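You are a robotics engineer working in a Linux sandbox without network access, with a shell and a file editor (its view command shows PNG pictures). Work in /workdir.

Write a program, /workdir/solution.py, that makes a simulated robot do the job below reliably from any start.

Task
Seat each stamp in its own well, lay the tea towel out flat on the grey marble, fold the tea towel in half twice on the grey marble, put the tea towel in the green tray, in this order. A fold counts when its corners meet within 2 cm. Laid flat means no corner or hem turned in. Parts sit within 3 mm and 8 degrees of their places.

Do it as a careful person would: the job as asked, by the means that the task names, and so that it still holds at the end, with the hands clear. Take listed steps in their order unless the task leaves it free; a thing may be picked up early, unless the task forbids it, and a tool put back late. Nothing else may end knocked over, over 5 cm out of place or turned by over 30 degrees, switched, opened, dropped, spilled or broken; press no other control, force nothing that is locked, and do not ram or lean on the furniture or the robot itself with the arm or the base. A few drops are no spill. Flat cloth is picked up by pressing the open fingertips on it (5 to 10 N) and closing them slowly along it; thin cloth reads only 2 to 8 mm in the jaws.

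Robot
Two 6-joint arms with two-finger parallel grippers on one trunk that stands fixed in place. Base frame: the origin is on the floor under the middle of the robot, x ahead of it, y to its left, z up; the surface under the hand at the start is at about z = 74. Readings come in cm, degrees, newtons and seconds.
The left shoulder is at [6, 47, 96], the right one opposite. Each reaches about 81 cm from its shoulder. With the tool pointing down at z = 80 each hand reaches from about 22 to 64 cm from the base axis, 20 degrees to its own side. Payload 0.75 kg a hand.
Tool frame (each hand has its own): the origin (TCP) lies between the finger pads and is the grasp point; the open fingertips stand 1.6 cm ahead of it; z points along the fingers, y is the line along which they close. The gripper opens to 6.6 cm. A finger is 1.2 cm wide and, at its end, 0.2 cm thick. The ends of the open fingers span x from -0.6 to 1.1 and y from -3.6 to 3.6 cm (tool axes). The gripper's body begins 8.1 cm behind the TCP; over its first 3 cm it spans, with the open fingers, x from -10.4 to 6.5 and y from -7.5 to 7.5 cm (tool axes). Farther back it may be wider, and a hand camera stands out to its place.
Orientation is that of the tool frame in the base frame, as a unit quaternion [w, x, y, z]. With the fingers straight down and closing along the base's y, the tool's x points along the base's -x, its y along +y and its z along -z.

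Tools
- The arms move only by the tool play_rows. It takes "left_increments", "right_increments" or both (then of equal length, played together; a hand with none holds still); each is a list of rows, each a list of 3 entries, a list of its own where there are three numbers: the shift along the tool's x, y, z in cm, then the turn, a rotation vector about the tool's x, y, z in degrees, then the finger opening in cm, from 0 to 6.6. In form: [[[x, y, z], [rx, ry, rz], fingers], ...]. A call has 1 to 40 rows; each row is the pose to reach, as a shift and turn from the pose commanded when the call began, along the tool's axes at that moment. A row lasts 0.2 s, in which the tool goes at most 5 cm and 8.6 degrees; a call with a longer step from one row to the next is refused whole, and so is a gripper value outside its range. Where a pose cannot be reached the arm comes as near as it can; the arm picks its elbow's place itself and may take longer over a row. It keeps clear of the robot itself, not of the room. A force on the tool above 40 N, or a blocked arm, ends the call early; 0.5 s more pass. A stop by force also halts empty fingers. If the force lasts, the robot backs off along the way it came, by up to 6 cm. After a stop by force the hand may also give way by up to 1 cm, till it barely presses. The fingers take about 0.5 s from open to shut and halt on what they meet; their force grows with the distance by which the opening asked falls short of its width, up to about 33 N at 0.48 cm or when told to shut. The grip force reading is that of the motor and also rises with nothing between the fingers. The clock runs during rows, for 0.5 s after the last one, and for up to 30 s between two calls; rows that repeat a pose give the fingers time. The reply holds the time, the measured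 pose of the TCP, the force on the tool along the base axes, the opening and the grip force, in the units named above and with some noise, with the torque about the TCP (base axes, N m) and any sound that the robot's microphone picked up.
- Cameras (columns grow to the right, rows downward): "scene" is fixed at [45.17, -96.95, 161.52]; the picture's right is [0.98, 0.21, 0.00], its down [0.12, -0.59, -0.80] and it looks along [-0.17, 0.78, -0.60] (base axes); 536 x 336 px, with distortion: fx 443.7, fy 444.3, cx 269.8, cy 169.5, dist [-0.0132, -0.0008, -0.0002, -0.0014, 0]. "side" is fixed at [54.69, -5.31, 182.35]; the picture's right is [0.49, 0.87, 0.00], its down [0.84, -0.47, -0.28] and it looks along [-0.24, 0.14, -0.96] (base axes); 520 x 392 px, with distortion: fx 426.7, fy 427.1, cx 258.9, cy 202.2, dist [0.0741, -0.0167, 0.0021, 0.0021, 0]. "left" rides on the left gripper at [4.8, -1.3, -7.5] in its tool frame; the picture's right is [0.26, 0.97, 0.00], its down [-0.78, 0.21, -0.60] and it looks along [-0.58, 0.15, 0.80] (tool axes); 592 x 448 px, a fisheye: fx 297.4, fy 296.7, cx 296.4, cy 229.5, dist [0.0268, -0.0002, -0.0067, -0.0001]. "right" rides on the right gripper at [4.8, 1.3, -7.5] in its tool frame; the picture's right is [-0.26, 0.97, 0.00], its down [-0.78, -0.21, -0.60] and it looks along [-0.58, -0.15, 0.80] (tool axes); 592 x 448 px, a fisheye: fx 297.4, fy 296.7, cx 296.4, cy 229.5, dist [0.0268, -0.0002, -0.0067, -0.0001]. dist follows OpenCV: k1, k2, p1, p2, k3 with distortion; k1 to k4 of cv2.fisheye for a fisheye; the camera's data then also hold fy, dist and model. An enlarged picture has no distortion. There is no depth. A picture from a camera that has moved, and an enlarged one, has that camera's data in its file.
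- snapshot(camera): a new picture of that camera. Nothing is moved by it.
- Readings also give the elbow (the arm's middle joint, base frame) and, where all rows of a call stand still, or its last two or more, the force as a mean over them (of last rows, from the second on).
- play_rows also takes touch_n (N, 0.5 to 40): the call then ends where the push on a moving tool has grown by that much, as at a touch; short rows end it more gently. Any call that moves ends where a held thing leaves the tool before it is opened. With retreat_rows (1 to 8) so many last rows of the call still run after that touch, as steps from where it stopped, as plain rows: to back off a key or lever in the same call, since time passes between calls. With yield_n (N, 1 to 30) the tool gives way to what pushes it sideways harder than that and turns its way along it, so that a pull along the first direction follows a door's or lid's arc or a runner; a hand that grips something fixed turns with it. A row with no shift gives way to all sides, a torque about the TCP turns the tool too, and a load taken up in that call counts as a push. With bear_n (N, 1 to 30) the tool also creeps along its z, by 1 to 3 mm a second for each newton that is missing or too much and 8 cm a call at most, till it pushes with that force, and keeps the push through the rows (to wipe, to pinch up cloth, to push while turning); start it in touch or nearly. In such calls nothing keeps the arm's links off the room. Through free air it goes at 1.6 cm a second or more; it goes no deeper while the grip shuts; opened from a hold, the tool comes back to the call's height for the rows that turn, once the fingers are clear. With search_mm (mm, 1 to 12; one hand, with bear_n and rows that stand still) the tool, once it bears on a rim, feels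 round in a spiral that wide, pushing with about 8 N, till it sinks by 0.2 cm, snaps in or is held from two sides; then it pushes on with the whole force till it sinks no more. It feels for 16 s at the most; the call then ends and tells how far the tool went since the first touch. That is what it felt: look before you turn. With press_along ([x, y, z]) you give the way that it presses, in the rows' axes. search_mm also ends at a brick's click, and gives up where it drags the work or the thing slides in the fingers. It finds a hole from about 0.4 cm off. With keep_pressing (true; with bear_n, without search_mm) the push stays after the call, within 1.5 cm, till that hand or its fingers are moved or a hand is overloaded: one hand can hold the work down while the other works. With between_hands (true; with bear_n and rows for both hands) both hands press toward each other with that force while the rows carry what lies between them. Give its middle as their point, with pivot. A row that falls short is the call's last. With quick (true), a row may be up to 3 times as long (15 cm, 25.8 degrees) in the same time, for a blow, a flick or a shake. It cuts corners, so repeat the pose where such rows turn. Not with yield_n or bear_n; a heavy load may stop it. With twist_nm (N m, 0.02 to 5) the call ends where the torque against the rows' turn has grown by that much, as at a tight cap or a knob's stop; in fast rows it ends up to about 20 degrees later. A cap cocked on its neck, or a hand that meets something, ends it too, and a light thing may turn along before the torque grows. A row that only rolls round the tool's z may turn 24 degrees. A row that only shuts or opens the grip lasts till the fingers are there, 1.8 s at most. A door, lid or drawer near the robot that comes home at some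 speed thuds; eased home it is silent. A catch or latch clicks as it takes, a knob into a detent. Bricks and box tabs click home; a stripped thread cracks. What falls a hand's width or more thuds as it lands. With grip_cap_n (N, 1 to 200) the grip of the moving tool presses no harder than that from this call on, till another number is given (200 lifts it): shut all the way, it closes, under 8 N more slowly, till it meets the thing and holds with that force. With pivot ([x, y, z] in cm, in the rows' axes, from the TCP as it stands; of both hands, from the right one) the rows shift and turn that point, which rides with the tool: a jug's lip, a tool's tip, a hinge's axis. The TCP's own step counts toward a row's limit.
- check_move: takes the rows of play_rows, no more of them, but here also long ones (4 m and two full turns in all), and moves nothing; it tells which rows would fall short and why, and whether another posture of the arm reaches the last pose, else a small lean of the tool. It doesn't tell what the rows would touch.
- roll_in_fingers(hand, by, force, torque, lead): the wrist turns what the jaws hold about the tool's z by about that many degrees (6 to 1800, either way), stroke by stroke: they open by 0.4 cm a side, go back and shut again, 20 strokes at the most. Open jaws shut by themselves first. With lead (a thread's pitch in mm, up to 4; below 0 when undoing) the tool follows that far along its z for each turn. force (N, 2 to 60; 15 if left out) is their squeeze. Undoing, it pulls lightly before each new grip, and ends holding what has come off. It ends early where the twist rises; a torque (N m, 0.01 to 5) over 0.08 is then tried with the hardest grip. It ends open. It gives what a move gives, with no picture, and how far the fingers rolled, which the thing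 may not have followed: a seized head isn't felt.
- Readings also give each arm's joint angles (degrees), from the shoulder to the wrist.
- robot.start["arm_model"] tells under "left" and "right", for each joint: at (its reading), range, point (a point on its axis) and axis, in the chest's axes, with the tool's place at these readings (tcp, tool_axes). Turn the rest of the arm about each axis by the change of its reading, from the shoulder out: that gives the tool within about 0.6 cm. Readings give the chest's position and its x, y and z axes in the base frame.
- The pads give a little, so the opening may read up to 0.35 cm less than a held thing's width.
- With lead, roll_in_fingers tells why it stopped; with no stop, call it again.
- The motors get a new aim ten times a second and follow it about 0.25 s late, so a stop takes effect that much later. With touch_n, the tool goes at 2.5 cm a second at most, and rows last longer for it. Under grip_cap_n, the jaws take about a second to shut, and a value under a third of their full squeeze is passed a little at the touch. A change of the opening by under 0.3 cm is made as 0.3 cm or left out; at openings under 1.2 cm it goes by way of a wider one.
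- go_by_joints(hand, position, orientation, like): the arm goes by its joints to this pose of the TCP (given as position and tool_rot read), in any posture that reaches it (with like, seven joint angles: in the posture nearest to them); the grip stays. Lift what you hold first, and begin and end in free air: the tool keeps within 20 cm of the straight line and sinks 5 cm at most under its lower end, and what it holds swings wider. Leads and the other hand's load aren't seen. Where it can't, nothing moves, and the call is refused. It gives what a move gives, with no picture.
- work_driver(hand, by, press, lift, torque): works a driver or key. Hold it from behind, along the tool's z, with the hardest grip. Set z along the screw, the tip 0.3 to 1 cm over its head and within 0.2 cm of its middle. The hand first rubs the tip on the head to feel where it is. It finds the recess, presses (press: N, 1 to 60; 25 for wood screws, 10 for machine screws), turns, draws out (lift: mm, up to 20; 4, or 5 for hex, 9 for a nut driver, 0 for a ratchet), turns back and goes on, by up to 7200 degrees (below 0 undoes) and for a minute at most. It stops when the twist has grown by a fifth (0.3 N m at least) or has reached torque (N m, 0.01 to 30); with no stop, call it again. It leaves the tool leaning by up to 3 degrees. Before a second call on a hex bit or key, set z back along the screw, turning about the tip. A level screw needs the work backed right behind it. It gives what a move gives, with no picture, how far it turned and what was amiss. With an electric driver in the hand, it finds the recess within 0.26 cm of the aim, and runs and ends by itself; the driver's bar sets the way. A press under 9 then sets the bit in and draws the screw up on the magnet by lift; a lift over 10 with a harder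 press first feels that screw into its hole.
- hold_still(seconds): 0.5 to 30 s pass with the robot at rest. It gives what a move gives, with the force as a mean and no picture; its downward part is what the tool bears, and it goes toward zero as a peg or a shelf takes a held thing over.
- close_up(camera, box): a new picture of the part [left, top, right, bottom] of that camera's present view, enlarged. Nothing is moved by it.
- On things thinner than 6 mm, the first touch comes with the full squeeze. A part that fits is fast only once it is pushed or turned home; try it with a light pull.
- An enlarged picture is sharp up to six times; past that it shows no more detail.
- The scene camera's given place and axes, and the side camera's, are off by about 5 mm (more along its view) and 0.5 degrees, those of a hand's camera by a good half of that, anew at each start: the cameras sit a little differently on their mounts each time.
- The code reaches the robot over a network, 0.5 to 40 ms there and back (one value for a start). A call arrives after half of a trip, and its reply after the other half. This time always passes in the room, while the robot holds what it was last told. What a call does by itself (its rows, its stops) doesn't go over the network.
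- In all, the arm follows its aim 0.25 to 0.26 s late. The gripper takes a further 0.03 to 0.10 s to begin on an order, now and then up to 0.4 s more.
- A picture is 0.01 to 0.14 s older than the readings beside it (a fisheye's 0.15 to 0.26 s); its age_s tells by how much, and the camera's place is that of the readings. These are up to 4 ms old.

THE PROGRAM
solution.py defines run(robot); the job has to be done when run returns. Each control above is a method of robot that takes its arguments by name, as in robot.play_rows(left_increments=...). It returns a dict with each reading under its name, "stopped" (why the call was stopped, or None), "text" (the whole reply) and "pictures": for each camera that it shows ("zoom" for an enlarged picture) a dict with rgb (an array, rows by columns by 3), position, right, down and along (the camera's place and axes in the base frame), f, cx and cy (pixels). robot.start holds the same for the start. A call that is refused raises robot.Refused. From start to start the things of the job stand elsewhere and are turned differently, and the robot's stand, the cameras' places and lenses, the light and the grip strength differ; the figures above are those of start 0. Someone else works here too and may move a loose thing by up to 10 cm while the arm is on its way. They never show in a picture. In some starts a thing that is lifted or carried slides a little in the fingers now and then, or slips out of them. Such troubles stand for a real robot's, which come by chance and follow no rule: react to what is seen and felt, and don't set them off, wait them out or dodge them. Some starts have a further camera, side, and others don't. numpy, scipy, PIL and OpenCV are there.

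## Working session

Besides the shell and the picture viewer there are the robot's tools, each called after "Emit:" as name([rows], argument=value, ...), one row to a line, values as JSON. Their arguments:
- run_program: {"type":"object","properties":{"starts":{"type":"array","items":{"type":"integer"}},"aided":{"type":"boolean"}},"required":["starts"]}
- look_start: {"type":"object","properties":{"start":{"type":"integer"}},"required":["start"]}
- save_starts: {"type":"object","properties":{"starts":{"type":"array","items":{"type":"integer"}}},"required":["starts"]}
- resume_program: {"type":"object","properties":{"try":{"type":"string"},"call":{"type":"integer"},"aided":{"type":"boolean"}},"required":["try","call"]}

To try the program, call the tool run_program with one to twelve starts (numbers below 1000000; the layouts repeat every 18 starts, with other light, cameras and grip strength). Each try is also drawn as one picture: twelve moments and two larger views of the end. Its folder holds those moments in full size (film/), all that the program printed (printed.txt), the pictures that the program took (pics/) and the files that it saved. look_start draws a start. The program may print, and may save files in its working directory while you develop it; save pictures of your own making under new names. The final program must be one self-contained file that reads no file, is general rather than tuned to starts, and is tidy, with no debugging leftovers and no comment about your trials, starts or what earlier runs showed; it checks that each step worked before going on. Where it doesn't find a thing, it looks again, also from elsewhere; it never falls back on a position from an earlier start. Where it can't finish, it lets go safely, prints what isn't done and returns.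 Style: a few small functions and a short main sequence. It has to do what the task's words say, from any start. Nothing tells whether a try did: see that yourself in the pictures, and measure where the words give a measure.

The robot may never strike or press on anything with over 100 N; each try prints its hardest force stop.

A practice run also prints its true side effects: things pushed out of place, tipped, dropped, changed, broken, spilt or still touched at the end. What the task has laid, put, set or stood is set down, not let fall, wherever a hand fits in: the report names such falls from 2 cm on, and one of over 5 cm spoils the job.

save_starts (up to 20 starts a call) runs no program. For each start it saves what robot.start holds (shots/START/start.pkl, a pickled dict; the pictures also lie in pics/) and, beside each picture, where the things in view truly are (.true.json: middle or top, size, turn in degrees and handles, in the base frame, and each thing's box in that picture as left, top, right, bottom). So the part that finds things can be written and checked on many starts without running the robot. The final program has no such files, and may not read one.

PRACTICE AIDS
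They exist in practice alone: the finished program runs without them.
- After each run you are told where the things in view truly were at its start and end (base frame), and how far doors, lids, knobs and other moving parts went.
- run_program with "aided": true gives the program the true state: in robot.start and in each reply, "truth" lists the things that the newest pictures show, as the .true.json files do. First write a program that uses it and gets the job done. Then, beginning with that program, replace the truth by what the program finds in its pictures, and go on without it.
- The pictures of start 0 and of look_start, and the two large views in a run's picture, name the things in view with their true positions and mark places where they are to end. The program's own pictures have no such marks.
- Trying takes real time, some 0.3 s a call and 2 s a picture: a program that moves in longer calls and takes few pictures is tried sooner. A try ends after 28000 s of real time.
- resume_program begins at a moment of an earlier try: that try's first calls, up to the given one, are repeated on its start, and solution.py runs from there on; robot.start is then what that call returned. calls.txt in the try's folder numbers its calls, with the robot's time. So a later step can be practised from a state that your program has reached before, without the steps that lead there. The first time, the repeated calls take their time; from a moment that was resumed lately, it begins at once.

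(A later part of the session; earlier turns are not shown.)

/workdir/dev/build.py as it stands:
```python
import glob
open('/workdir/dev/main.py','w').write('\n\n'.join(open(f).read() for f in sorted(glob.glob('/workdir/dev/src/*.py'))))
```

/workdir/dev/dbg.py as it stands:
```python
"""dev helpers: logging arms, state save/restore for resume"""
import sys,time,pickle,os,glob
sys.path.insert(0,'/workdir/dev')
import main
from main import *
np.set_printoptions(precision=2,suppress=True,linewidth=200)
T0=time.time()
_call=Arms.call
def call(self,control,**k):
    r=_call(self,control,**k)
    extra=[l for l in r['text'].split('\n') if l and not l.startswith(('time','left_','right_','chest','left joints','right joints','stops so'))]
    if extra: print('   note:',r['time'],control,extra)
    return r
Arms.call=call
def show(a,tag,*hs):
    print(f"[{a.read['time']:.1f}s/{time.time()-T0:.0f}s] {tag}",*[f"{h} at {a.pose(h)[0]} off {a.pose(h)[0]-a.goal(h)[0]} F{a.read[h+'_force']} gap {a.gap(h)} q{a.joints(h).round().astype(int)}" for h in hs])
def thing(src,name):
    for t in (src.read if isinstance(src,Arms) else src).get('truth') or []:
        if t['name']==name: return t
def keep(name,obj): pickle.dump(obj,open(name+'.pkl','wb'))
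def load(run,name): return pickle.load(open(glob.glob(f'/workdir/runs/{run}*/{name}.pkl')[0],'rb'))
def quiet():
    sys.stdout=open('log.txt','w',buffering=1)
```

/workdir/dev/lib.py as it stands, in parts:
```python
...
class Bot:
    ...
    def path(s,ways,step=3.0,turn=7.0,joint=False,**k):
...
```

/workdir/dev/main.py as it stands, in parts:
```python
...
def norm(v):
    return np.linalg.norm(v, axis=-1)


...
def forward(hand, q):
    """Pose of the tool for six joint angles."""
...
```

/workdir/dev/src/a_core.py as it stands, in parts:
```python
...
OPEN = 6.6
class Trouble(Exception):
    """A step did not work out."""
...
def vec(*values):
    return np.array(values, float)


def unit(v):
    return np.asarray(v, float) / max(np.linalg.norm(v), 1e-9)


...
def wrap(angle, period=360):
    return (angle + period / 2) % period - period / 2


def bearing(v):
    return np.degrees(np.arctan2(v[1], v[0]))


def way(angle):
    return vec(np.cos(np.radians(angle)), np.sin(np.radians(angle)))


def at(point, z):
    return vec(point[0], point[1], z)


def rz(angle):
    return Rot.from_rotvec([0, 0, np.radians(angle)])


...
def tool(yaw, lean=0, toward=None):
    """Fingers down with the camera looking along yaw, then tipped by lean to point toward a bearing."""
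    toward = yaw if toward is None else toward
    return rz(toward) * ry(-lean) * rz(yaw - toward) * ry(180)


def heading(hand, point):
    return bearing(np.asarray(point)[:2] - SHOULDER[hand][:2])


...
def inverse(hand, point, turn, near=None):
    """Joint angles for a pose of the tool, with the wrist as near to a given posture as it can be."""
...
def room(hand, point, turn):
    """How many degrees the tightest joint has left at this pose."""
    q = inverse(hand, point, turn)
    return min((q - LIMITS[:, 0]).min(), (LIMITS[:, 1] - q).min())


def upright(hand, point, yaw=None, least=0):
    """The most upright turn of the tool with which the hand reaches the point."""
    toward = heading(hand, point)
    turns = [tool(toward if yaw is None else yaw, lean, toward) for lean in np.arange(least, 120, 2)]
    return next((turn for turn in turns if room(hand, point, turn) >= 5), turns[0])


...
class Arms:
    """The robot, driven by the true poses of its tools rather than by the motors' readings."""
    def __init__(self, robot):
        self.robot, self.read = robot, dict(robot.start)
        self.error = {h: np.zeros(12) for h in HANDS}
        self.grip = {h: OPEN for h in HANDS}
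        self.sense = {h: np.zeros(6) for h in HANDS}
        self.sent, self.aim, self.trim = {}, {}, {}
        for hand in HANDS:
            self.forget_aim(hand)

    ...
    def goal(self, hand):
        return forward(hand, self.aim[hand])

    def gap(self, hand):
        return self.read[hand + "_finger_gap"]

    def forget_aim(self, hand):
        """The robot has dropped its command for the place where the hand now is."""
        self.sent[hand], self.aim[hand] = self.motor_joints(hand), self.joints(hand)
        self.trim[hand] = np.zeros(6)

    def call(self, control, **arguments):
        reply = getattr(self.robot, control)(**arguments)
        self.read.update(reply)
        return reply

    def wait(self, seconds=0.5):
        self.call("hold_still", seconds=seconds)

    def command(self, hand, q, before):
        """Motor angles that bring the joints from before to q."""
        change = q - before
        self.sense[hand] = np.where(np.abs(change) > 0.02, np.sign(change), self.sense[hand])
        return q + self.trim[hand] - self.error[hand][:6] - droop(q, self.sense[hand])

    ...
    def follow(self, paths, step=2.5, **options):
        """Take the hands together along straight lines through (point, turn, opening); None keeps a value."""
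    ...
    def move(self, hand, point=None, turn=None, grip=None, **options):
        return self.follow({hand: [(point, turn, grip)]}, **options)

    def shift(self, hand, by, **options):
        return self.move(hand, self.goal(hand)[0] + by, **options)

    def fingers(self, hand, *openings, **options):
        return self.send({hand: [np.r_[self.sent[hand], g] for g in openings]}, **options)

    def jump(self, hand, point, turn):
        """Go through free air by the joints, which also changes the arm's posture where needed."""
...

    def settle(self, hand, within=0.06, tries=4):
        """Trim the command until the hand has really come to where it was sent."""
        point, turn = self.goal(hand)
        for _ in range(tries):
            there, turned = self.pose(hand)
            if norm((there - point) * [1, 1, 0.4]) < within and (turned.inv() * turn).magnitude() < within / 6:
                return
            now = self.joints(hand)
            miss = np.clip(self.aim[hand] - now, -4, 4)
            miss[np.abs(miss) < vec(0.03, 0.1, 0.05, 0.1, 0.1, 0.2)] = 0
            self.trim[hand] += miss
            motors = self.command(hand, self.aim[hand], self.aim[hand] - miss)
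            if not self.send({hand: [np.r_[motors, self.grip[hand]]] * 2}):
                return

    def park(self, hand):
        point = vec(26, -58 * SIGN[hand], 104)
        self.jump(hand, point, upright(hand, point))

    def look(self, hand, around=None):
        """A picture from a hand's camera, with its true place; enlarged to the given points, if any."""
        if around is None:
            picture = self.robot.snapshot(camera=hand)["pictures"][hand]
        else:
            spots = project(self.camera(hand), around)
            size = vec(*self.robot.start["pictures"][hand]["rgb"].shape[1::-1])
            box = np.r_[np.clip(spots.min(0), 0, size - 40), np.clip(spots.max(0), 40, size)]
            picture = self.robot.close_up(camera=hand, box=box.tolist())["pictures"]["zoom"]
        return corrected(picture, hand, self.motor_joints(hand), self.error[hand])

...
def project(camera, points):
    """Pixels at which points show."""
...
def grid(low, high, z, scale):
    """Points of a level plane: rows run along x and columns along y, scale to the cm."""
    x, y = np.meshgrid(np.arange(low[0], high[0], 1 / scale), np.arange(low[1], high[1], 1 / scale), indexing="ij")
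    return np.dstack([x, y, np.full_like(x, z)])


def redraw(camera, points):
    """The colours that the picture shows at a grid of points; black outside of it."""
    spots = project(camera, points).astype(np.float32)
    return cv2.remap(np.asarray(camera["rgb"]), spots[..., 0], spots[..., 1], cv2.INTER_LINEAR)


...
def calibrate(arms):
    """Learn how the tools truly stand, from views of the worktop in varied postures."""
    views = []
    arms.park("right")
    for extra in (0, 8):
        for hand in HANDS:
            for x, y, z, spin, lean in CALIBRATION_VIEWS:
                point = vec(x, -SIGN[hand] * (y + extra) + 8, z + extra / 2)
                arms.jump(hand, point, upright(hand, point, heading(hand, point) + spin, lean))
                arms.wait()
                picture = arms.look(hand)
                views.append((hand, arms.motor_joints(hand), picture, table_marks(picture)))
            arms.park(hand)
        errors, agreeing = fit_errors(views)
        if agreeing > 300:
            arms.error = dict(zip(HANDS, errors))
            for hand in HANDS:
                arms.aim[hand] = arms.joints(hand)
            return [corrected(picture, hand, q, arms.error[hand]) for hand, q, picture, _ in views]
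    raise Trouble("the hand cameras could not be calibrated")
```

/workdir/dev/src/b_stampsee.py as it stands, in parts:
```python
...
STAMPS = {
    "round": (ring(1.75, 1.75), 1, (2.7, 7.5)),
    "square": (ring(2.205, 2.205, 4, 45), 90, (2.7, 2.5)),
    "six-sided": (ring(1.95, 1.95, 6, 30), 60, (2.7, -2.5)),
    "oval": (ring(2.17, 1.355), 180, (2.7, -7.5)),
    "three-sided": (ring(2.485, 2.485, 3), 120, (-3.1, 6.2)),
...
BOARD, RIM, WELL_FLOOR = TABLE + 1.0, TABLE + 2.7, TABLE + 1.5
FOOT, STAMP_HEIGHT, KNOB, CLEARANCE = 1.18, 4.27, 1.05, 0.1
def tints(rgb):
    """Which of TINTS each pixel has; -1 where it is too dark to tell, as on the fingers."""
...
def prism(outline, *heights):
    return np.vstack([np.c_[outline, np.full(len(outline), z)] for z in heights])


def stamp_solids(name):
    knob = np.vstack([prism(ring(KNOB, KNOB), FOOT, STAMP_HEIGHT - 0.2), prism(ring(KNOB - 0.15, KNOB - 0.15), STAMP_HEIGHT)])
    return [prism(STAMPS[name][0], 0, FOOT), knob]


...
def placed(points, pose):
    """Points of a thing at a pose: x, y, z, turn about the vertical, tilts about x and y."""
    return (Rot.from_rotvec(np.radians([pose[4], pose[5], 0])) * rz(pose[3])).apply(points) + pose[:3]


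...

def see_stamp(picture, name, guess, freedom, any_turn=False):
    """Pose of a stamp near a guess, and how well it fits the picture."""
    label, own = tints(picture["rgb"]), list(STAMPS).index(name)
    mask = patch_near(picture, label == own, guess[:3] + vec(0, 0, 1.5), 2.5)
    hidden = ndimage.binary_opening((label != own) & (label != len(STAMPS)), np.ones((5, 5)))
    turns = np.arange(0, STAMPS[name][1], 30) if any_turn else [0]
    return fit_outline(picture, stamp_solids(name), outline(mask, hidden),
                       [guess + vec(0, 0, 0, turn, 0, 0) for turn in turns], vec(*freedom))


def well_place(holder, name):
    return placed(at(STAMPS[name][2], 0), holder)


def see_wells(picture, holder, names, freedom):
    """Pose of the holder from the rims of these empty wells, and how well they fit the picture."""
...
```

Emit:
run_program(starts=[3])

```text
start 3: the program ran to its end; ended at 243 s after 148 calls; force stops 0; side effects: none; picture: runs/018_start3/film.png
truly, at the start (base frame, cm): round biscuit stamp middle [28.0, -28.7, 77.2], turned -90.0 degrees; square biscuit stamp middle [34.3, -12.0, 77.2], turned 57.0 degrees; six-sided biscuit stamp middle [28.0, -21.5, 77.2], turned -75.0 degrees; oval biscuit stamp middle [34.5, -21.5, 77.2], turned -40.0 degrees; three-sided biscuit stamp middle [40.1, -30.8, 77.2], turned -94.0 degrees; diamond biscuit stamp middle [28.0, -14.3, 77.2], turned -120.0 degrees; oblong biscuit stamp middle [39.5, -20.4, 77.2], turned -88.0 degrees; tea towel middle [39.1, 15.1, 76.0], its own corners [[41.6, 1.1, 74.1], [45.0, 14.7, 74.1], [32.0, 25.9, 74.1], [31.2, 15.6, 74.1]], 21% lying open; grey marble top [41.0, 15.0, 74.0], turned -90.0 degrees; towel tray top [39.0,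 49.5, 74.4], turned -90.0 degrees; drying board middle [40.5, -21.5, 74.5], turned -90.0 degrees; stamp holder middle [50.8, -21.5, 75.8], turned -90.0 degrees; skinning box front clip middle [37.0, -35.1, 74.6], turned to 0.0 degrees (shut 0.0, open 90.0); skinning box lid middle [37.0, -42.5, 75.7], turned -180.0 degrees; skinning box left clip middle [47.3, -42.5, 74.6], turned to 0.0 degrees (shut 0.0, open 90.0); skinning box right clip middle [26.7, -42.5, 74.6], turned to 0.0 degrees (shut 0.0, open 90.0)
truly, at the end (base frame, cm): round biscuit stamp middle [28.0, -28.7, 77.2], turned -90.0 degrees; square biscuit stamp middle [34.3, -12.0, 77.2], turned 57.0 degrees; six-sided biscuit stamp middle [28.0, -21.5, 77.2], turned -75.0 degrees; oval biscuit stamp middle [34.5, -21.5, 77.2], turned -40.0 degrees; three-sided biscuit stamp middle [40.1, -30.8, 77.2], turned -94.0 degrees; diamond biscuit stamp middle [28.0, -14.3, 77.2], turned -120.0 degrees; oblong biscuit stamp middle [39.5, -20.4, 77.2], turned -88.0 degrees; tea towel middle [39.1, 15.1, 76.0], its own corners [[41.6, 1.1, 74.1], [45.0, 14.7, 74.1], [32.0, 25.9, 74.1], [31.2, 15.6, 74.1]], 21% lying open; towel tray top [39.0, 49.5, 74.4], turned -90.0 degrees; stamp holder middle [50.8, -21.5, 75.8], turned -90.0 degrees; drying board middle [40.5, -21.5, 74.5], turned -90.0 degrees; skinning box left clip middle [47.3, -42.5, 74.6], turned to 0.0 degrees (shut 0.0, open 90.0); skinning box front clip middle [37.0, -35.1, 74.6], turned to 0.0 degrees (shut 0.0, open 90.0); skinning box lid middle [37.0, -42.5, 75.7], turned -180.0 degrees; skinning box back clip middle [37.0, -49.9, 74.6], turned to 0.0 degrees (shut 0.0, open 90.0); skinning box right clip middle [26.7, -42.5, 74.6], turned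 to 0.0 degrees (shut 0.0, open 90.0)
truly, parts that move: skinning box front clip turns from 0 (shut) to 90 (open) degrees: 0 at the start, 0 to 0 on the way, 0 at the end; skinning box left clip turns from 0 (shut) to 90 (open) degrees: 0 at the start, 0 to 0 on the way, 0 at the end; skinning box right clip turns from 0 (shut) to 90 (open) degrees: 0 at the start, 0 to 0 on the way, 0 at the end; skinning box back clip turns from 0 (shut) to 90 (open) degrees: 0 at the start, 0 to 0 on the way, 0 at the end
```

```bash
cd /workdir/dev; python3 - <<'E'
from dbg import *
L=load('018','L')
for mode in('ramp','ramp2','again'):
    for k in range(5):
        M=[l for l in L if l[0]==mode and l[2]==k]
        print(mode,k,'xy',np.array([norm(l[4][:2]) for l in M]),'z',np.abs([l[4][2] for l in M]).max().round(2),'joint rms',np.sqrt(np.mean([l[3]**2 for l in M],0)))
for l in L[:10]: print(l[3],l[6]-l[7])
E
```

```text
ramp 0 xy [0.04 0.07 0.04 0.06 0.02 0.03 0.07] z 0.09 joint rms [0.06 0.09 0.26 0.   0.29 0.22]
ramp 1 xy [0.12 0.08 0.1  0.05 0.11 0.07 0.1 ] z 0.27 joint rms [0.05 0.2  0.61 0.   0.59 0.18]
ramp 2 xy [0.12 0.08 0.16 0.02 0.07 0.09 0.11] z 0.3 joint rms [0.1  0.2  0.45 0.07 0.46 0.32]
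ramp 3 xy [0.1  0.06 0.04 0.03 0.1  0.17 0.07] z 0.38 joint rms [0.08 0.22 0.28 0.12 0.42 0.27]
ramp 4 xy [0.21 0.08 0.07 0.05 0.09 0.1  0.01] z 0.26 joint rms [0.08 0.26 0.46 0.13 0.43 0.23]
ramp2 0 xy [0.03 0.03 0.14 0.09 0.06 0.04 0.03] z 0.07 joint rms [0.05 0.16 0.35 0.09 0.25 0.13]
ramp2 1 xy [0.04 0.09 0.19 0.15 0.09 0.09 0.06] z 0.17 joint rms [0.05 0.32 0.62 0.13 0.52 0.26]
ramp2 2 xy [0.03 0.07 0.15 0.16 0.2  0.06 0.12] z 0.26 joint rms [0.07 0.14 0.35 0.1  0.28 0.36]
ramp2 3 xy [0.16 0.07 0.33 0.11 0.28 0.2  0.19] z 0.51 joint rms [0.09 0.21 0.29 0.07 0.18 0.33]
ramp2 4 xy [0.07 0.04 0.2  0.11 0.18 0.08 0.29] z 0.41 joint rms [0.08 0.2  0.36 0.15 0.3  0.25]
again 0 xy [0.13 0.05 0.06 0.12 0.06 0.06 0.02] z 0.08 joint rms [0.05 0.12 0.29 0.11 0.25 0.16]
again 1 xy [0.11 0.08 0.07 0.07 0.1  0.04 0.06] z 0.13 joint rms [0.06 0.17 0.23 0.18 0.2  0.29]
again 2 xy [0.07 0.1  0.05 0.04 0.07 0.08 0.05] z 0.09 joint rms [0.07 0.17 0.25 0.13 0.27 0.31]
again 3 xy [0.04 0.04 0.03 0.04 0.11 0.08 0.09] z 0.11 joint rms [0.07 0.14 0.26 0.14 0.29 0.23]
again 4 xy [0.01 0.05 0.08 0.04 0.12 0.12 0.07] z 0.24 joint rms [0.06 0.21 0.24 0.18 0.3  0.18]
[ 0.    0.    0.    0.    0.   -0.32] [ 0.16 -0.39  0.12  0.19 -0.2  -0.1 ]
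[ 0.    0.   -0.38  0.    0.36  0.  ] [ 0.14 -0.41 -0.23  0.16  0.06 -0.28]
[-0.1  -0.32  0.47  0.   -0.29  0.52] [ 0.06 -0.62 -0.66  0.16  0.22 -0.01]
[ 0.14  0.27 -0.22  0.    0.   -0.32] [-0.12 -2.55  0.02 -0.04 -0.15  0.11]
[-0.03 -0.05  0.3  -0.06  0.11  0.07] [ 0.17 -0.39 -0.58  0.   -0.12 -0.26]
[ 0.12 -0.23  0.31  0.   -0.42  0.  ] [ 0.28 -0.45  0.46 -0.12 -0.72  0.27]
[-0.13  0.   -0.41  0.    0.64  0.  ] [ 0.15 -2.36  0.05  0.   -0.07 -0.04]
[ 0.    0.    0.37  0.   -0.55  0.  ] [-0.15 -2.27 -0.48 -0.06 -0.18  0.15]
[ 0.09  0.33 -0.52  0.    0.66  0.  ] [-0.09 -2.13 -0.1  -0.12  0.04  0.13]
[-0.14 -0.07  0.37  0.25 -0.45 -0.38] [ 0.09 -0.19 -0.63  0.19  0.04 -0.16]
```

```bash
cd /workdir/dev; python3 - <<'E'
from dbg import *
D,Z,log,n,yc=load('016_start3','cal')
np.set_printoptions(precision=3)
E=[];C=[]
for h,cmd,pose,q,r,c in D[30:]:
    p,R=forward(h,q)
    Rc=Rot.from_matrix(np.array([c['right'],c['down'],c['along']]).T)
    E.append(np.r_[p-pose[0],np.degrees((R.inv()*pose[1]).as_rotvec())]); C.append((R.inv()*Rc,pose[1].inv()*Rc,R.inv().apply(c['position']-pose[0])))
print(np.mean(E,0),np.std(E,0))
for k in(0,1): print(np.std([np.degrees((c[k]*C[0][k].inv()).as_rotvec()) for c in C],0))
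print(np.mean([c[2] for c in C],0),np.std([c[2] for c in C],0))
print(r['right_joint angles'],r['right_tool_rot'],r['right_position'],c['position'],c['right'])
E
```

```text
[-0.003 -0.003 -0.013  0.004 -0.066  0.034] [0.024 0.023 0.038 0.049 0.066 0.055]
[0.049 0.074 0.048]
[0.053 0.068 0.047]
[ 4.897  1.268 -7.464] [0.042 0.059 0.025]
[57.7, 35.1, 0.0, 82.1, 0.5, 53.5, 35.8] [0.054, -0.187, 0.979, 0.062] [33.7, -2.9, 83.75] [28.08 -4.55 90.62] [-0.123  0.984  0.129]
```

```bash
cd /workdir/dev; python3 - <<'E'
s=open('src/a_core.py').read()
a=s.index('    def settle(self'); b=s.index('    def park(self')
s=s[:a]+'''    def lower_onto(self, hand, point, turn, within=0.05, tries=3):
        """Come down to a point from just above it, anew and corrected until the hand is really there."""
        aim, back = point, at(0.6 * way(heading(hand, point) + 135), 1.6)
        for _ in range(tries):
            if not self.follow({hand: [(aim + back, turn, None), (aim + back / 3, None, None), (aim, None, None)]}, step=0.9):
                return False
            miss = point - self.pose(hand)[0]
            if norm(miss * [1, 1, 0.2]) < within:
                break
            aim = aim + 0.8 * miss
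        return True

'''+s[b:]
s=s.replace("self.sent, self.aim, self.trim = {}, {}, {}","self.sent, self.aim, self.moving = {}, {}, False")
s=s.replace("        self.trim[hand] = np.zeros(6)\n","").replace("q + self.trim[hand] - self.error","q - self.error")
s=s.replace("""        self.read.update(reply)
        return reply
""","""        self.read.update(reply)
        self.moving = control != "hold_still"
        return reply
""")
s=s.replace('''        if around is None:
            picture =''','''        if self.moving:
            self.wait()
        if around is None:
            picture =''').replace("                arms.wait()\n                picture = arms.look(hand)","                picture = arms.look(hand)")
open('src/a_core.py','w').write(s)
E
cat > src/c_stamps.py <<'E'
def colour_spots(picture):
    """Name and place of each patch that has a stamp's colour and about its size."""
    eye = picture["position"]
    points = grid(eye - 35, eye + 35, RIM, 5)
    label = tints(redraw(picture, points))
    spots = []
    for index, name in enumerate(STAMPS):
        parts, count = ndimage.label(ndimage.binary_opening(label == index, np.ones((3, 3))))
        for part in range(1, count + 1):
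            patch = points[parts == part]
            if 2.5 < len(patch) / 25 < 30 and np.ptp(patch, axis=0).max() < 9 and norm(patch.mean(0) - eye) < 1.7 * (eye[2] - RIM):
                spots.append((name, patch.mean(0)))
    return spots


def holder_among(spots):
    """The pose of the holder that puts most wells at spots of their colours; None unless five are."""
    best, most = None, 4.0
    for (one, here), (two, there) in itertools.combinations(spots, 2):
        if one != two:
            turn = bearing(there - here) - bearing(np.subtract(STAMPS[two][2], STAMPS[one][2]))
            holder = np.r_[here - rz(turn).apply(at(STAMPS[one][2], 0)), wrap(turn), 0, 0]
            score = sum(max(0, 1 - (norm(place - well_place(holder, name)) / 2) ** 2) for name, place in spots)
            if score > most:
                best, most = holder, score
    return best


def around(point, reach, height=STAMP_HEIGHT):
    return point[:3] + list(itertools.product((-reach, reach), (-reach, reach), (0, height)))


# ---------------------------------------------------------------- seating the stamps

STAMP_HAND = "right"
GRASP_HEIGHT = 3.3
CARRY_HEIGHT = WELL_FLOOR + STAMP_HEIGHT + 0.9


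def view_from_above(arms, hand, point, height, spin=0, near=None):
    """A picture in which the point shows clear of the fingers; enlarged to what is near it, if that is given."""
    yaw = heading(hand, point) + spin
    place = at(point[:2] + 1.5 * way(yaw), height)
    turn = upright(hand, place, yaw)
    if norm(arms.goal(hand)[0] - place) > 25:
        arms.jump(hand, place, turn)
    else:
        arms.follow({hand: [(at(arms.goal(hand)[0], max(arms.goal(hand)[0][2], 84)), None, None), (place, turn, None)]})
    return arms.look(hand, near)


def find_holder(arms, empty, last=None):
    """Pose of the holder, sought along the worktop and then measured from close by."""
    stations = [vec(44, y) for y in (-22, -8, -38, 6)]
    for station in stations if last is None else [last[:2] - [5, 0]] + stations:
        holder = holder_among(colour_spots(view_from_above(arms, STAMP_HAND, station, 99, 60)))
        if holder is not None:
            picture = view_from_above(arms, STAMP_HAND, holder, 93, 0, around(holder, 10, 0))
            for _ in range(3):
                holder, fit = see_wells(picture, holder, empty, (2, 2, 0.02, 10, 0.01, 0.01))
            if fit > 0.5:
                return holder
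    raise Trouble("the stamp holder was not found")


def loose_stamps(arms, holder, wanted):
    """Rough places of the stamps outside their wells, from as many views as it takes to see the wanted one."""
    places = {}
    for offset, spin in (((-13, 0), 0), ((-13, -7), 60), ((-9, 10), -30), ((2, 0), 0), ((-11, -16), 0), ((-14, 18), 0)):
        for name, place in colour_spots(view_from_above(arms, STAMP_HAND, holder[:2] + offset, 99, spin)):
            if norm(place - well_place(holder, name)) > 2.5 and norm(place - holder[:3]) < norm(places.get(name, vec(1e3, 0, 0)) - holder[:3]):
                places[name] = place
        if wanted in places:
            break
    return places


def measure_stamp(arms, name, place):
    """Pose of a standing stamp from a close look; None if it is not about there."""
    for _ in range(2):
        guess = vec(*place[:2], BOARD, 0, 0, 0)
        picture = view_from_above(arms, STAMP_HAND, place, 85.5, 0, around(guess, 4))
        stamp, fit = see_stamp(picture, name, guess, (3, 3, 1, 30, 0.3, 0.3), any_turn=True)
        if fit > 0.65 and norm((stamp - guess)[:2]) < 1.5:
            return stamp
        if fit < 0.3:
            break
        place = stamp
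    return None


def grasp_turn(name, stamp, holder):
    """How to take the stamp so that the hand also reaches the well with the stamp lined up."""
    well, period = well_place(holder, name), STAMPS[name][1]
    twist = wrap(holder[3] - stamp[3], period)
    twists = (0, 30, -30) if period == 1 else (twist, twist - np.sign(twist) * period)
    for lean, spin, twist in itertools.product((0, 10, 20, 30), (0, 25, -25, 50, -50), twists):
        placing = tool(heading(STAMP_HAND, well) + spin, lean)
        taking = rz(-twist) * placing
        poses = [(at(place, z), turn) for place, turn in ((stamp, taking), (well, placing)) for z in (78, 85)]
        if all(room(STAMP_HAND, *pose) > 6 and inverse(STAMP_HAND, *pose)[4] > 15 for pose in poses):
            return taking, twist
    raise Trouble(f"the {name} stamp is out of reach")


def take_stamp(arms, name, stamp, turn):
    """Grip the knob and lift the stamp clear of the others; gives the tool's pose at the grip."""
    hand, knob = STAMP_HAND, stamp[:3] + [0, 0, GRASP_HEIGHT]
    arms.follow({hand: [(knob + [0, 0, 5], turn, 3.8), (knob + [0, 0, 3.2], None, None)]})
    if not arms.move(hand, knob, step=0.8, touch_n=14) or arms.pose(hand)[0][2] > knob[2] + 0.5:
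        raise Trouble(f"the fingers met something over the {name} stamp")
    arms.fingers(hand, 3.0, 2.4, 0, 0)
    grasp = arms.pose(hand)
    if abs(arms.gap(hand) - 2 * KNOB) > 0.5 or not arms.move(hand, at(knob, CARRY_HEIGHT + GRASP_HEIGHT), step=1.5):
        raise Trouble(f"the {name} stamp did not stay in the fingers")
    return grasp


def ridden(pose, old, new):
    """Pose of a thing after the tool that holds it has gone from one pose to another."""
    turn = new[1] * old[1].inv()
    whole = turn * Rot.from_rotvec(np.radians([pose[4], pose[5], 0])) * rz(pose[3])
    up = whole.apply([0, 0, 1])
    tilt = np.arccos(np.clip(up[2], -1, 1)) * unit([-up[1], up[0], 0])
    spin = bearing((Rot.from_rotvec(-tilt) * whole).apply([1, 0, 0]))
    return np.r_[new[0] + turn.apply(pose[:3] - old[0]), spin, np.degrees(tilt[:2])]


def tool_for(pose, held, point, spin):
    """Pose of the tool that stands a thing, seen at a pose with the tool at held, upright at a point."""
    turn = rz(spin) * Rot.from_rotvec(-np.radians([pose[4], pose[5], 0]))
    return point + turn.apply(held[0] - pose[:3]), turn * held[1]


def press_home(arms, name, stamp, held, spin, well):
    """Lower the held stamp into the well, feeling for it if it lands on the rim. True once it is down."""
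    hand = STAMP_HAND
    seat, turn = tool_for(stamp, held, at(well, WELL_FLOOR), spin)
    arms.move(hand, seat + [0, 0, 4], turn)
    arms.lower_onto(hand, seat + [0, 0, RIM - WELL_FLOOR + 0.35], turn)
    arms.shift(hand, vec(0, 0, WELL_FLOOR - RIM - 0.65), step=0.3)
    if arms.pose(hand)[0][2] > seat[2] + 0.35 and arms.gap(hand) > KNOB:
        arms.fingers(hand, 0, 0, bear_n=6, search_mm=4, press_along=turn.inv().apply([0, 0, -1]).tolist())
    return arms.pose(hand)[0][2] < seat[2] + 0.35


def place_stamp(arms, name, stamp, held, twist, holder):
    """Carry the held stamp to its well, see how it sits in the fingers, seat it and let go."""
    hand, well = STAMP_HAND, well_place(holder, name)
    for _ in range(3):
        point, turn = tool_for(stamp, held, at(well, CARRY_HEIGHT), twist)
        sight = turn.apply(vec(4.8, 1.3, -7.5)) + point - at(well, CARRY_HEIGHT)
        point = point + at(sight, 0) * (CARRY_HEIGHT - WELL_FLOOR) / sight[2]
        arms.follow({hand: [(at(arms.goal(hand)[0], point[2]), None, None), (point, turn, None)]}, step=2)
        if arms.gap(hand) < KNOB:
            break
        arms.wait()
        guess, held = ridden(stamp, held, arms.pose(hand)), arms.pose(hand)
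        stamp, fit = see_stamp(arms.look(hand, around(guess, 3.2)), name, guess, (1, 1, 0.5, 10, 2, 2))
        twist = wrap(holder[3] - stamp[3], STAMPS[name][1])
        if fit > 0.5 and press_home(arms, name, stamp, held, twist, well):
            arms.fingers(hand, 2.4, 3.2, 3.2)
            arms.shift(hand, vec(0, 0, 5), step=1.5)
            return
    raise Trouble(f"the {name} stamp did not go into its well")


def is_seated(arms, name, holder):
    guess = np.r_[at(well_place(holder, name), RIM - FOOT), holder[3:]]
    arms.fingers(STAMP_HAND, OPEN)
    picture = view_from_above(arms, STAMP_HAND, guess, 86, 0, around(guess, 3.5))
    stamp, fit = see_stamp(picture, name, guess, (1, 1, 1, 10, 2, 2), sunk=True)
    return fit > 0.5 and norm((stamp - guess)[:2]) < 0.4 and abs(stamp[2] - WELL_FLOOR) < 0.45 and norm(stamp[4:]) < 6


def seat_stamps(arms):
    """Seat every stamp; gives the names of those that are not."""
    todo = list(STAMPS)
    holder = find_holder(arms, todo)
    places = {}
    for name in list(STAMPS) * 4:
        if name not in todo:
            continue
        try:
            if name not in places:
                places = loose_stamps(arms, holder, name)
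            stamp = measure_stamp(arms, name, places.pop(name)) if name in places else None
            if stamp is None:
                raise Trouble(f"the {name} stamp was not seen")
            turn, twist = grasp_turn(name, stamp, holder)
            place_stamp(arms, name, stamp, take_stamp(arms, name, stamp, turn), twist, holder)
            if is_seated(arms, name, holder):
                todo.remove(name)
        except Trouble as trouble:
            print(trouble)
            arms.fingers(STAMP_HAND, 3.2, 3.2)
    return todo
E
python3 - <<'E'
s=open('/workdir/dev/src/b_stampsee.py').read()
s=s.replace('''def stamp_solids(name):
''','''def stamp_solids(name, sunk=False):
''').replace("return [prism(STAMPS[name][0], 0, FOOT), knob]","return [prism(STAMPS[name][0], RIM - WELL_FLOOR if sunk else 0, FOOT), knob]")
s=s.replace("any_turn=False):","any_turn=False, sunk=False):").replace("stamp_solids(name), outline","stamp_solids(name, sunk), outline")
open('/workdir/dev/src/b_stampsee.py','w').write(s)
E
cat >> dbg.py <<'E'
def draw(pic,solids,pose,spots=None):
    im=np.array(pic['rgb']).copy()
    if spots is not None:
        for u,v in spots.astype(int): im[v,u]=(0,255,255)
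    for s in solids:
        c=project(pic,placed(s,pose)); cv2.polylines(im,[np.int32(cv2.convexHull(np.float32(c))*16)],True,(0,0,0),1,cv2.LINE_AA,4)
    return im
NPIC=[0]
def save(tag,im):
    os.makedirs('dbg',exist_ok=True); NPIC[0]+=1; cv2.imwrite(f'dbg/{NPIC[0]:03d}_{tag}.jpg',np.ascontiguousarray(im[...,::-1])); return NPIC[0]
def short(v):
    if isinstance(v,np.ndarray): return str(v) if v.size<25 else f'array{v.shape}'
    if isinstance(v,(tuple,list)): return '('+', '.join(short(x) for x in v[:8])+')'
    if isinstance(v,Rot): return 'R'
    if isinstance(v,dict): return 'pic' if 'rgb' in v else '{'+', '.join(f'{k}:{short(x)}' for k,x in v.items())+'}'
    if isinstance(v,Arms): return ''
    if isinstance(v,float): return f'{v:.2f}'
    return str(v)
ARMS=[None]
def trace(*names):
    for n in names:
        def wrapf(f,n):
            def g(*a,**k):
                if a and isinstance(a[0],Arms): ARMS[0]=a[0]
                try: r=f(*a,**k)
                except Trouble as e:
                    print(f'[{ARMS[0].read["time"]:.0f}s] {n} raised',e); raise
                A=ARMS[0]
                print(f'[{A.read["time"] if A else 0:.0f}s/{time.time()-T0:.0f}] {n}{short([x for x in a if isinstance(x,str)])} ->',short(r)); return r
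            return g
        setattr(main,n,wrapf(getattr(main,n),n))
def watch_fits():
    _fo=main.fit_outline
    def fo(picture,solids,spots,g,f):
        r=_fo(picture,solids,spots,g,f); n=save('fit',draw(picture,solids,r[0],spots)); print('     fit',n,r[0],round(r[1],2),'moved',r[0]-g[0]); return r
    main.fit_outline=fo
E
python3 build.py
cat > /workdir/solution.py <<'E'
import sys; sys.path.insert(0,'/workdir/dev')
from dbg import *
def run(robot):
    quiet(); watch_fits(); trace('calibrate','find_holder','loose_stamps','measure_stamp','grasp_turn','take_stamp','press_home','is_seated','seat_stamps')
    _lo=Arms.lower_onto
    def lo(s,h,p,R,**k):
        r=_lo(s,h,p,R,**k); print('     lower_onto miss',s.pose(h)[0]-p,s.gap(h)); return r
    Arms.lower_onto=lo
    _f=Arms.fingers
    def f(s,h,*g,**k):
        show(s,'   fingers '+str(g)+str(list(k)),h); return _f(s,h,*g,**k)
    Arms.fingers=f
    a=Arms(robot); main.calibrate(a); keep('err',a.error)
    main.seat_stamps(a); a.park('right')
E
```

```text
(no output)
```

Emit:
run_program(starts=[1,3])

```text
start 1: the program ran to its end; ended at 778 s after 524 calls; force stops 3, the hardest at 44 N; side effects: skinner leaflet was pushed out of place; picture: runs/019_start1/film.png
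truly, at the start (base frame, cm): round biscuit stamp middle [28.3, -16.9, 77.2], turned 33.0 degrees; square biscuit stamp middle [36.5, -2.5, 77.2], turned -56.0 degrees; six-sided biscuit stamp middle [35.4, -11.0, 77.2], turned 71.0 degrees; oval biscuit stamp middle [40.9, -20.3, 77.2], turned -6.0 degrees; three-sided biscuit stamp middle [35.0, -19.0, 77.2], turned -125.0 degrees; diamond biscuit stamp middle [27.3, -4.8, 77.2], turned 128.0 degrees; oblong biscuit stamp middle [40.7, -11.5, 77.2], turned -80.0 degrees; tea towel middle [39.9, 30.8, 75.8], its own corners [[41.3, 16.2, 74.1], [45.8, 30.3, 74.1], [33.0, 41.7, 74.1], [35.0, 32.3, 75.6]], 21% lying open; grey marble top [41.0, 25.0, 74.0], turned -90.0 degrees; towel tray top [39.2, 56.6, 74.4], turned -83.0 degrees; drying board middle [40.5, -11.5, 74.5], turned -90.0 degrees; stamp holder middle [50.8, -11.5, 75.8], turned -90.0 degrees; skinning box front clip middle [37.0, -25.1, 74.6], turned to 0.0 degrees (shut 0.0, open 90.0); skinning box lid middle [37.0, -32.5, 75.7], turned -180.0 degrees; skinning box right clip middle [26.7, -32.5, 74.6], turned to 0.0 degrees (shut 0.0, open 90.0); skinning box left clip middle [47.3, -32.5, 74.6], turned to 0.0 degrees (shut 0.0, open 90.0)
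truly, at the end (base frame, cm): round biscuit stamp middle [54.4, -3.1, 78.0], turned 62.0 degrees; square biscuit stamp middle [54.1, -8.1, 78.0], turned -94.0 degrees; six-sided biscuit stamp middle [47.7, -8.7, 77.7], turned 25.0 degrees; oval biscuit stamp middle [53.3, -17.3, 78.3], turned -93.0 degrees; three-sided biscuit stamp middle [48.4, -3.4, 78.9], turned -84.0 degrees; diamond biscuit stamp middle [49.0, -13.5, 78.0], turned 95.0 degrees; oblong biscuit stamp middle [46.6, -16.5, 77.7], turned -96.0 degrees; tea towel middle [39.9, 30.8, 75.8], its own corners [[41.3, 16.2, 74.1], [45.8, 30.3, 74.1], [33.0, 41.7, 74.1], [35.0, 32.3, 75.6]], 21% lying open; towel tray top [39.2, 56.6, 74.4], turned -83.0 degrees; grid middle [30.5, -54.0, 76.4], turned -90.0 degrees; green tray middle [39.2, 56.6, 75.1], turned -83.0 degrees; tray middle [32.0, -74.5, 74.8], turned -90.0 degrees; skinning box middle [46.0, -54.0, 77.5], turned -90.0 degrees; skinning box back clip middle [37.0, -39.8, 74.6], turned to 0.0 degrees (shut 0.0, open 90.0); blue thrust collar middle [27.0, 82.0, 74.6], turned -90.0 degrees; skinning box right clip middle [26.7, -32.5, 74.6], turned to 0.0 degrees (shut 0.0, open 90.0)
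truly, parts that move: skinning box front clip turns from 0 (shut) to 90 (open) degrees: 0 at the start, 0 to 0 on the way, 0 at the end; skinning box right clip turns from 0 (shut) to 90 (open) degrees: 0 at the start, 0 to 0 on the way, 0 at the end; skinning box left clip turns from 0 (shut) to 90 (open) degrees: 0 at the start, 0 to 0 on the way, 0 at the end; skinning box back clip turns from 0 (shut) to 90 (open) degrees: 0 at the start, 0 to 0 on the way, 0 at the end

start 3: the program ran to its end; ended at 688 s after 522 calls; force stops 0; side effects: none; picture: runs/019_start3/film.png
truly, at the start (base frame, cm): round biscuit stamp middle [28.0, -28.7, 77.2], turned -90.0 degrees; square biscuit stamp middle [34.3, -12.0, 77.2], turned 57.0 degrees; six-sided biscuit stamp middle [28.0, -21.5, 77.2], turned -75.0 degrees; oval biscuit stamp middle [34.5, -21.5, 77.2], turned -40.0 degrees; three-sided biscuit stamp middle [40.1, -30.8, 77.2], turned -94.0 degrees; diamond biscuit stamp middle [28.0, -14.3, 77.2], turned -120.0 degrees; oblong biscuit stamp middle [39.5, -20.4, 77.2], turned -88.0 degrees; tea towel middle [39.1, 15.1, 76.0], its own corners [[41.6, 1.1, 74.1], [45.0, 14.7, 74.1], [32.0, 25.9, 74.1], [31.2, 15.6, 74.1]], 21% lying open; grey marble top [41.0, 15.0, 74.0], turned -90.0 degrees; towel tray top [39.0, 49.5, 74.4], turned -90.0 degrees; drying board middle [40.5, -21.5, 74.5], turned -90.0 degrees; stamp holder middle [50.8, -21.5, 75.8], turned -90.0 degrees; skinning box front clip middle [37.0, -35.1, 74.6], turned to 0.0 degrees (shut 0.0, open 90.0); skinning box lid middle [37.0, -42.5, 75.7], turned -180.0 degrees; skinning box left clip middle [47.3, -42.5, 74.6], turned to 0.0 degrees (shut 0.0,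 open 90.0); skinning box right clip middle [26.7, -42.5, 74.6], turned to 0.0 degrees (shut 0.0, open 90.0)
truly, at the end (base frame, cm): round biscuit stamp middle [53.7, -14.5, 78.0], turned -91.0 degrees; square biscuit stamp middle [53.7, -19.6, 78.0], turned 89.0 degrees; six-sided biscuit stamp middle [53.5, -24.4, 78.0], turned -91.0 degrees; oval biscuit stamp middle [54.0, -27.7, 78.9], turned -78.0 degrees; three-sided biscuit stamp middle [48.8, -15.5, 78.4], turned -91.0 degrees; diamond biscuit stamp middle [42.8, -20.5, 77.5], turned -84.0 degrees; oblong biscuit stamp middle [46.3, -27.5, 78.9], turned -90.0 degrees; tea towel middle [39.1, 15.1, 76.0], its own corners [[41.6, 1.1, 74.1], [45.0, 14.7, 74.1], [32.0, 25.9, 74.1], [31.2, 15.6, 74.1]], 21% lying open; grey marble top [41.0, 15.0, 74.0], turned -90.0 degrees; towel tray top [39.0, 49.5, 74.4], turned -90.0 degrees; grid middle [30.5, -64.0, 76.4], turned -90.0 degrees; skinning box back clip middle [37.0, -49.9, 74.6], turned to 0.0 degrees (shut 0.0, open 90.0); blue thrust collar middle [27.0, 72.0, 74.6], turned -90.0 degrees; skinning box right clip middle [26.7, -42.5, 74.6], turned to 0.0 degrees (shut 0.0, open 90.0); green tray middle [39.0, 49.5, 75.1], turned -90.0 degrees; skinning box middle [46.0, -64.0, 77.5], turned -90.0 degrees
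truly, parts that move: skinning box front clip turns from 0 (shut) to 90 (open) degrees: 0 at the start, 0 to 0 on the way, 0 at the end; skinning box left clip turns from 0 (shut) to 90 (open) degrees: 0 at the start, 0 to 0 on the way, 0 at the end; skinning box right clip turns from 0 (shut) to 90 (open) degrees: 0 at the start, 0 to 0 on the way, 0 at the end; skinning box back clip turns from 0 (shut) to 90 (open) degrees: 0 at the start, 0 to 0 on the way, 0 at the end
```

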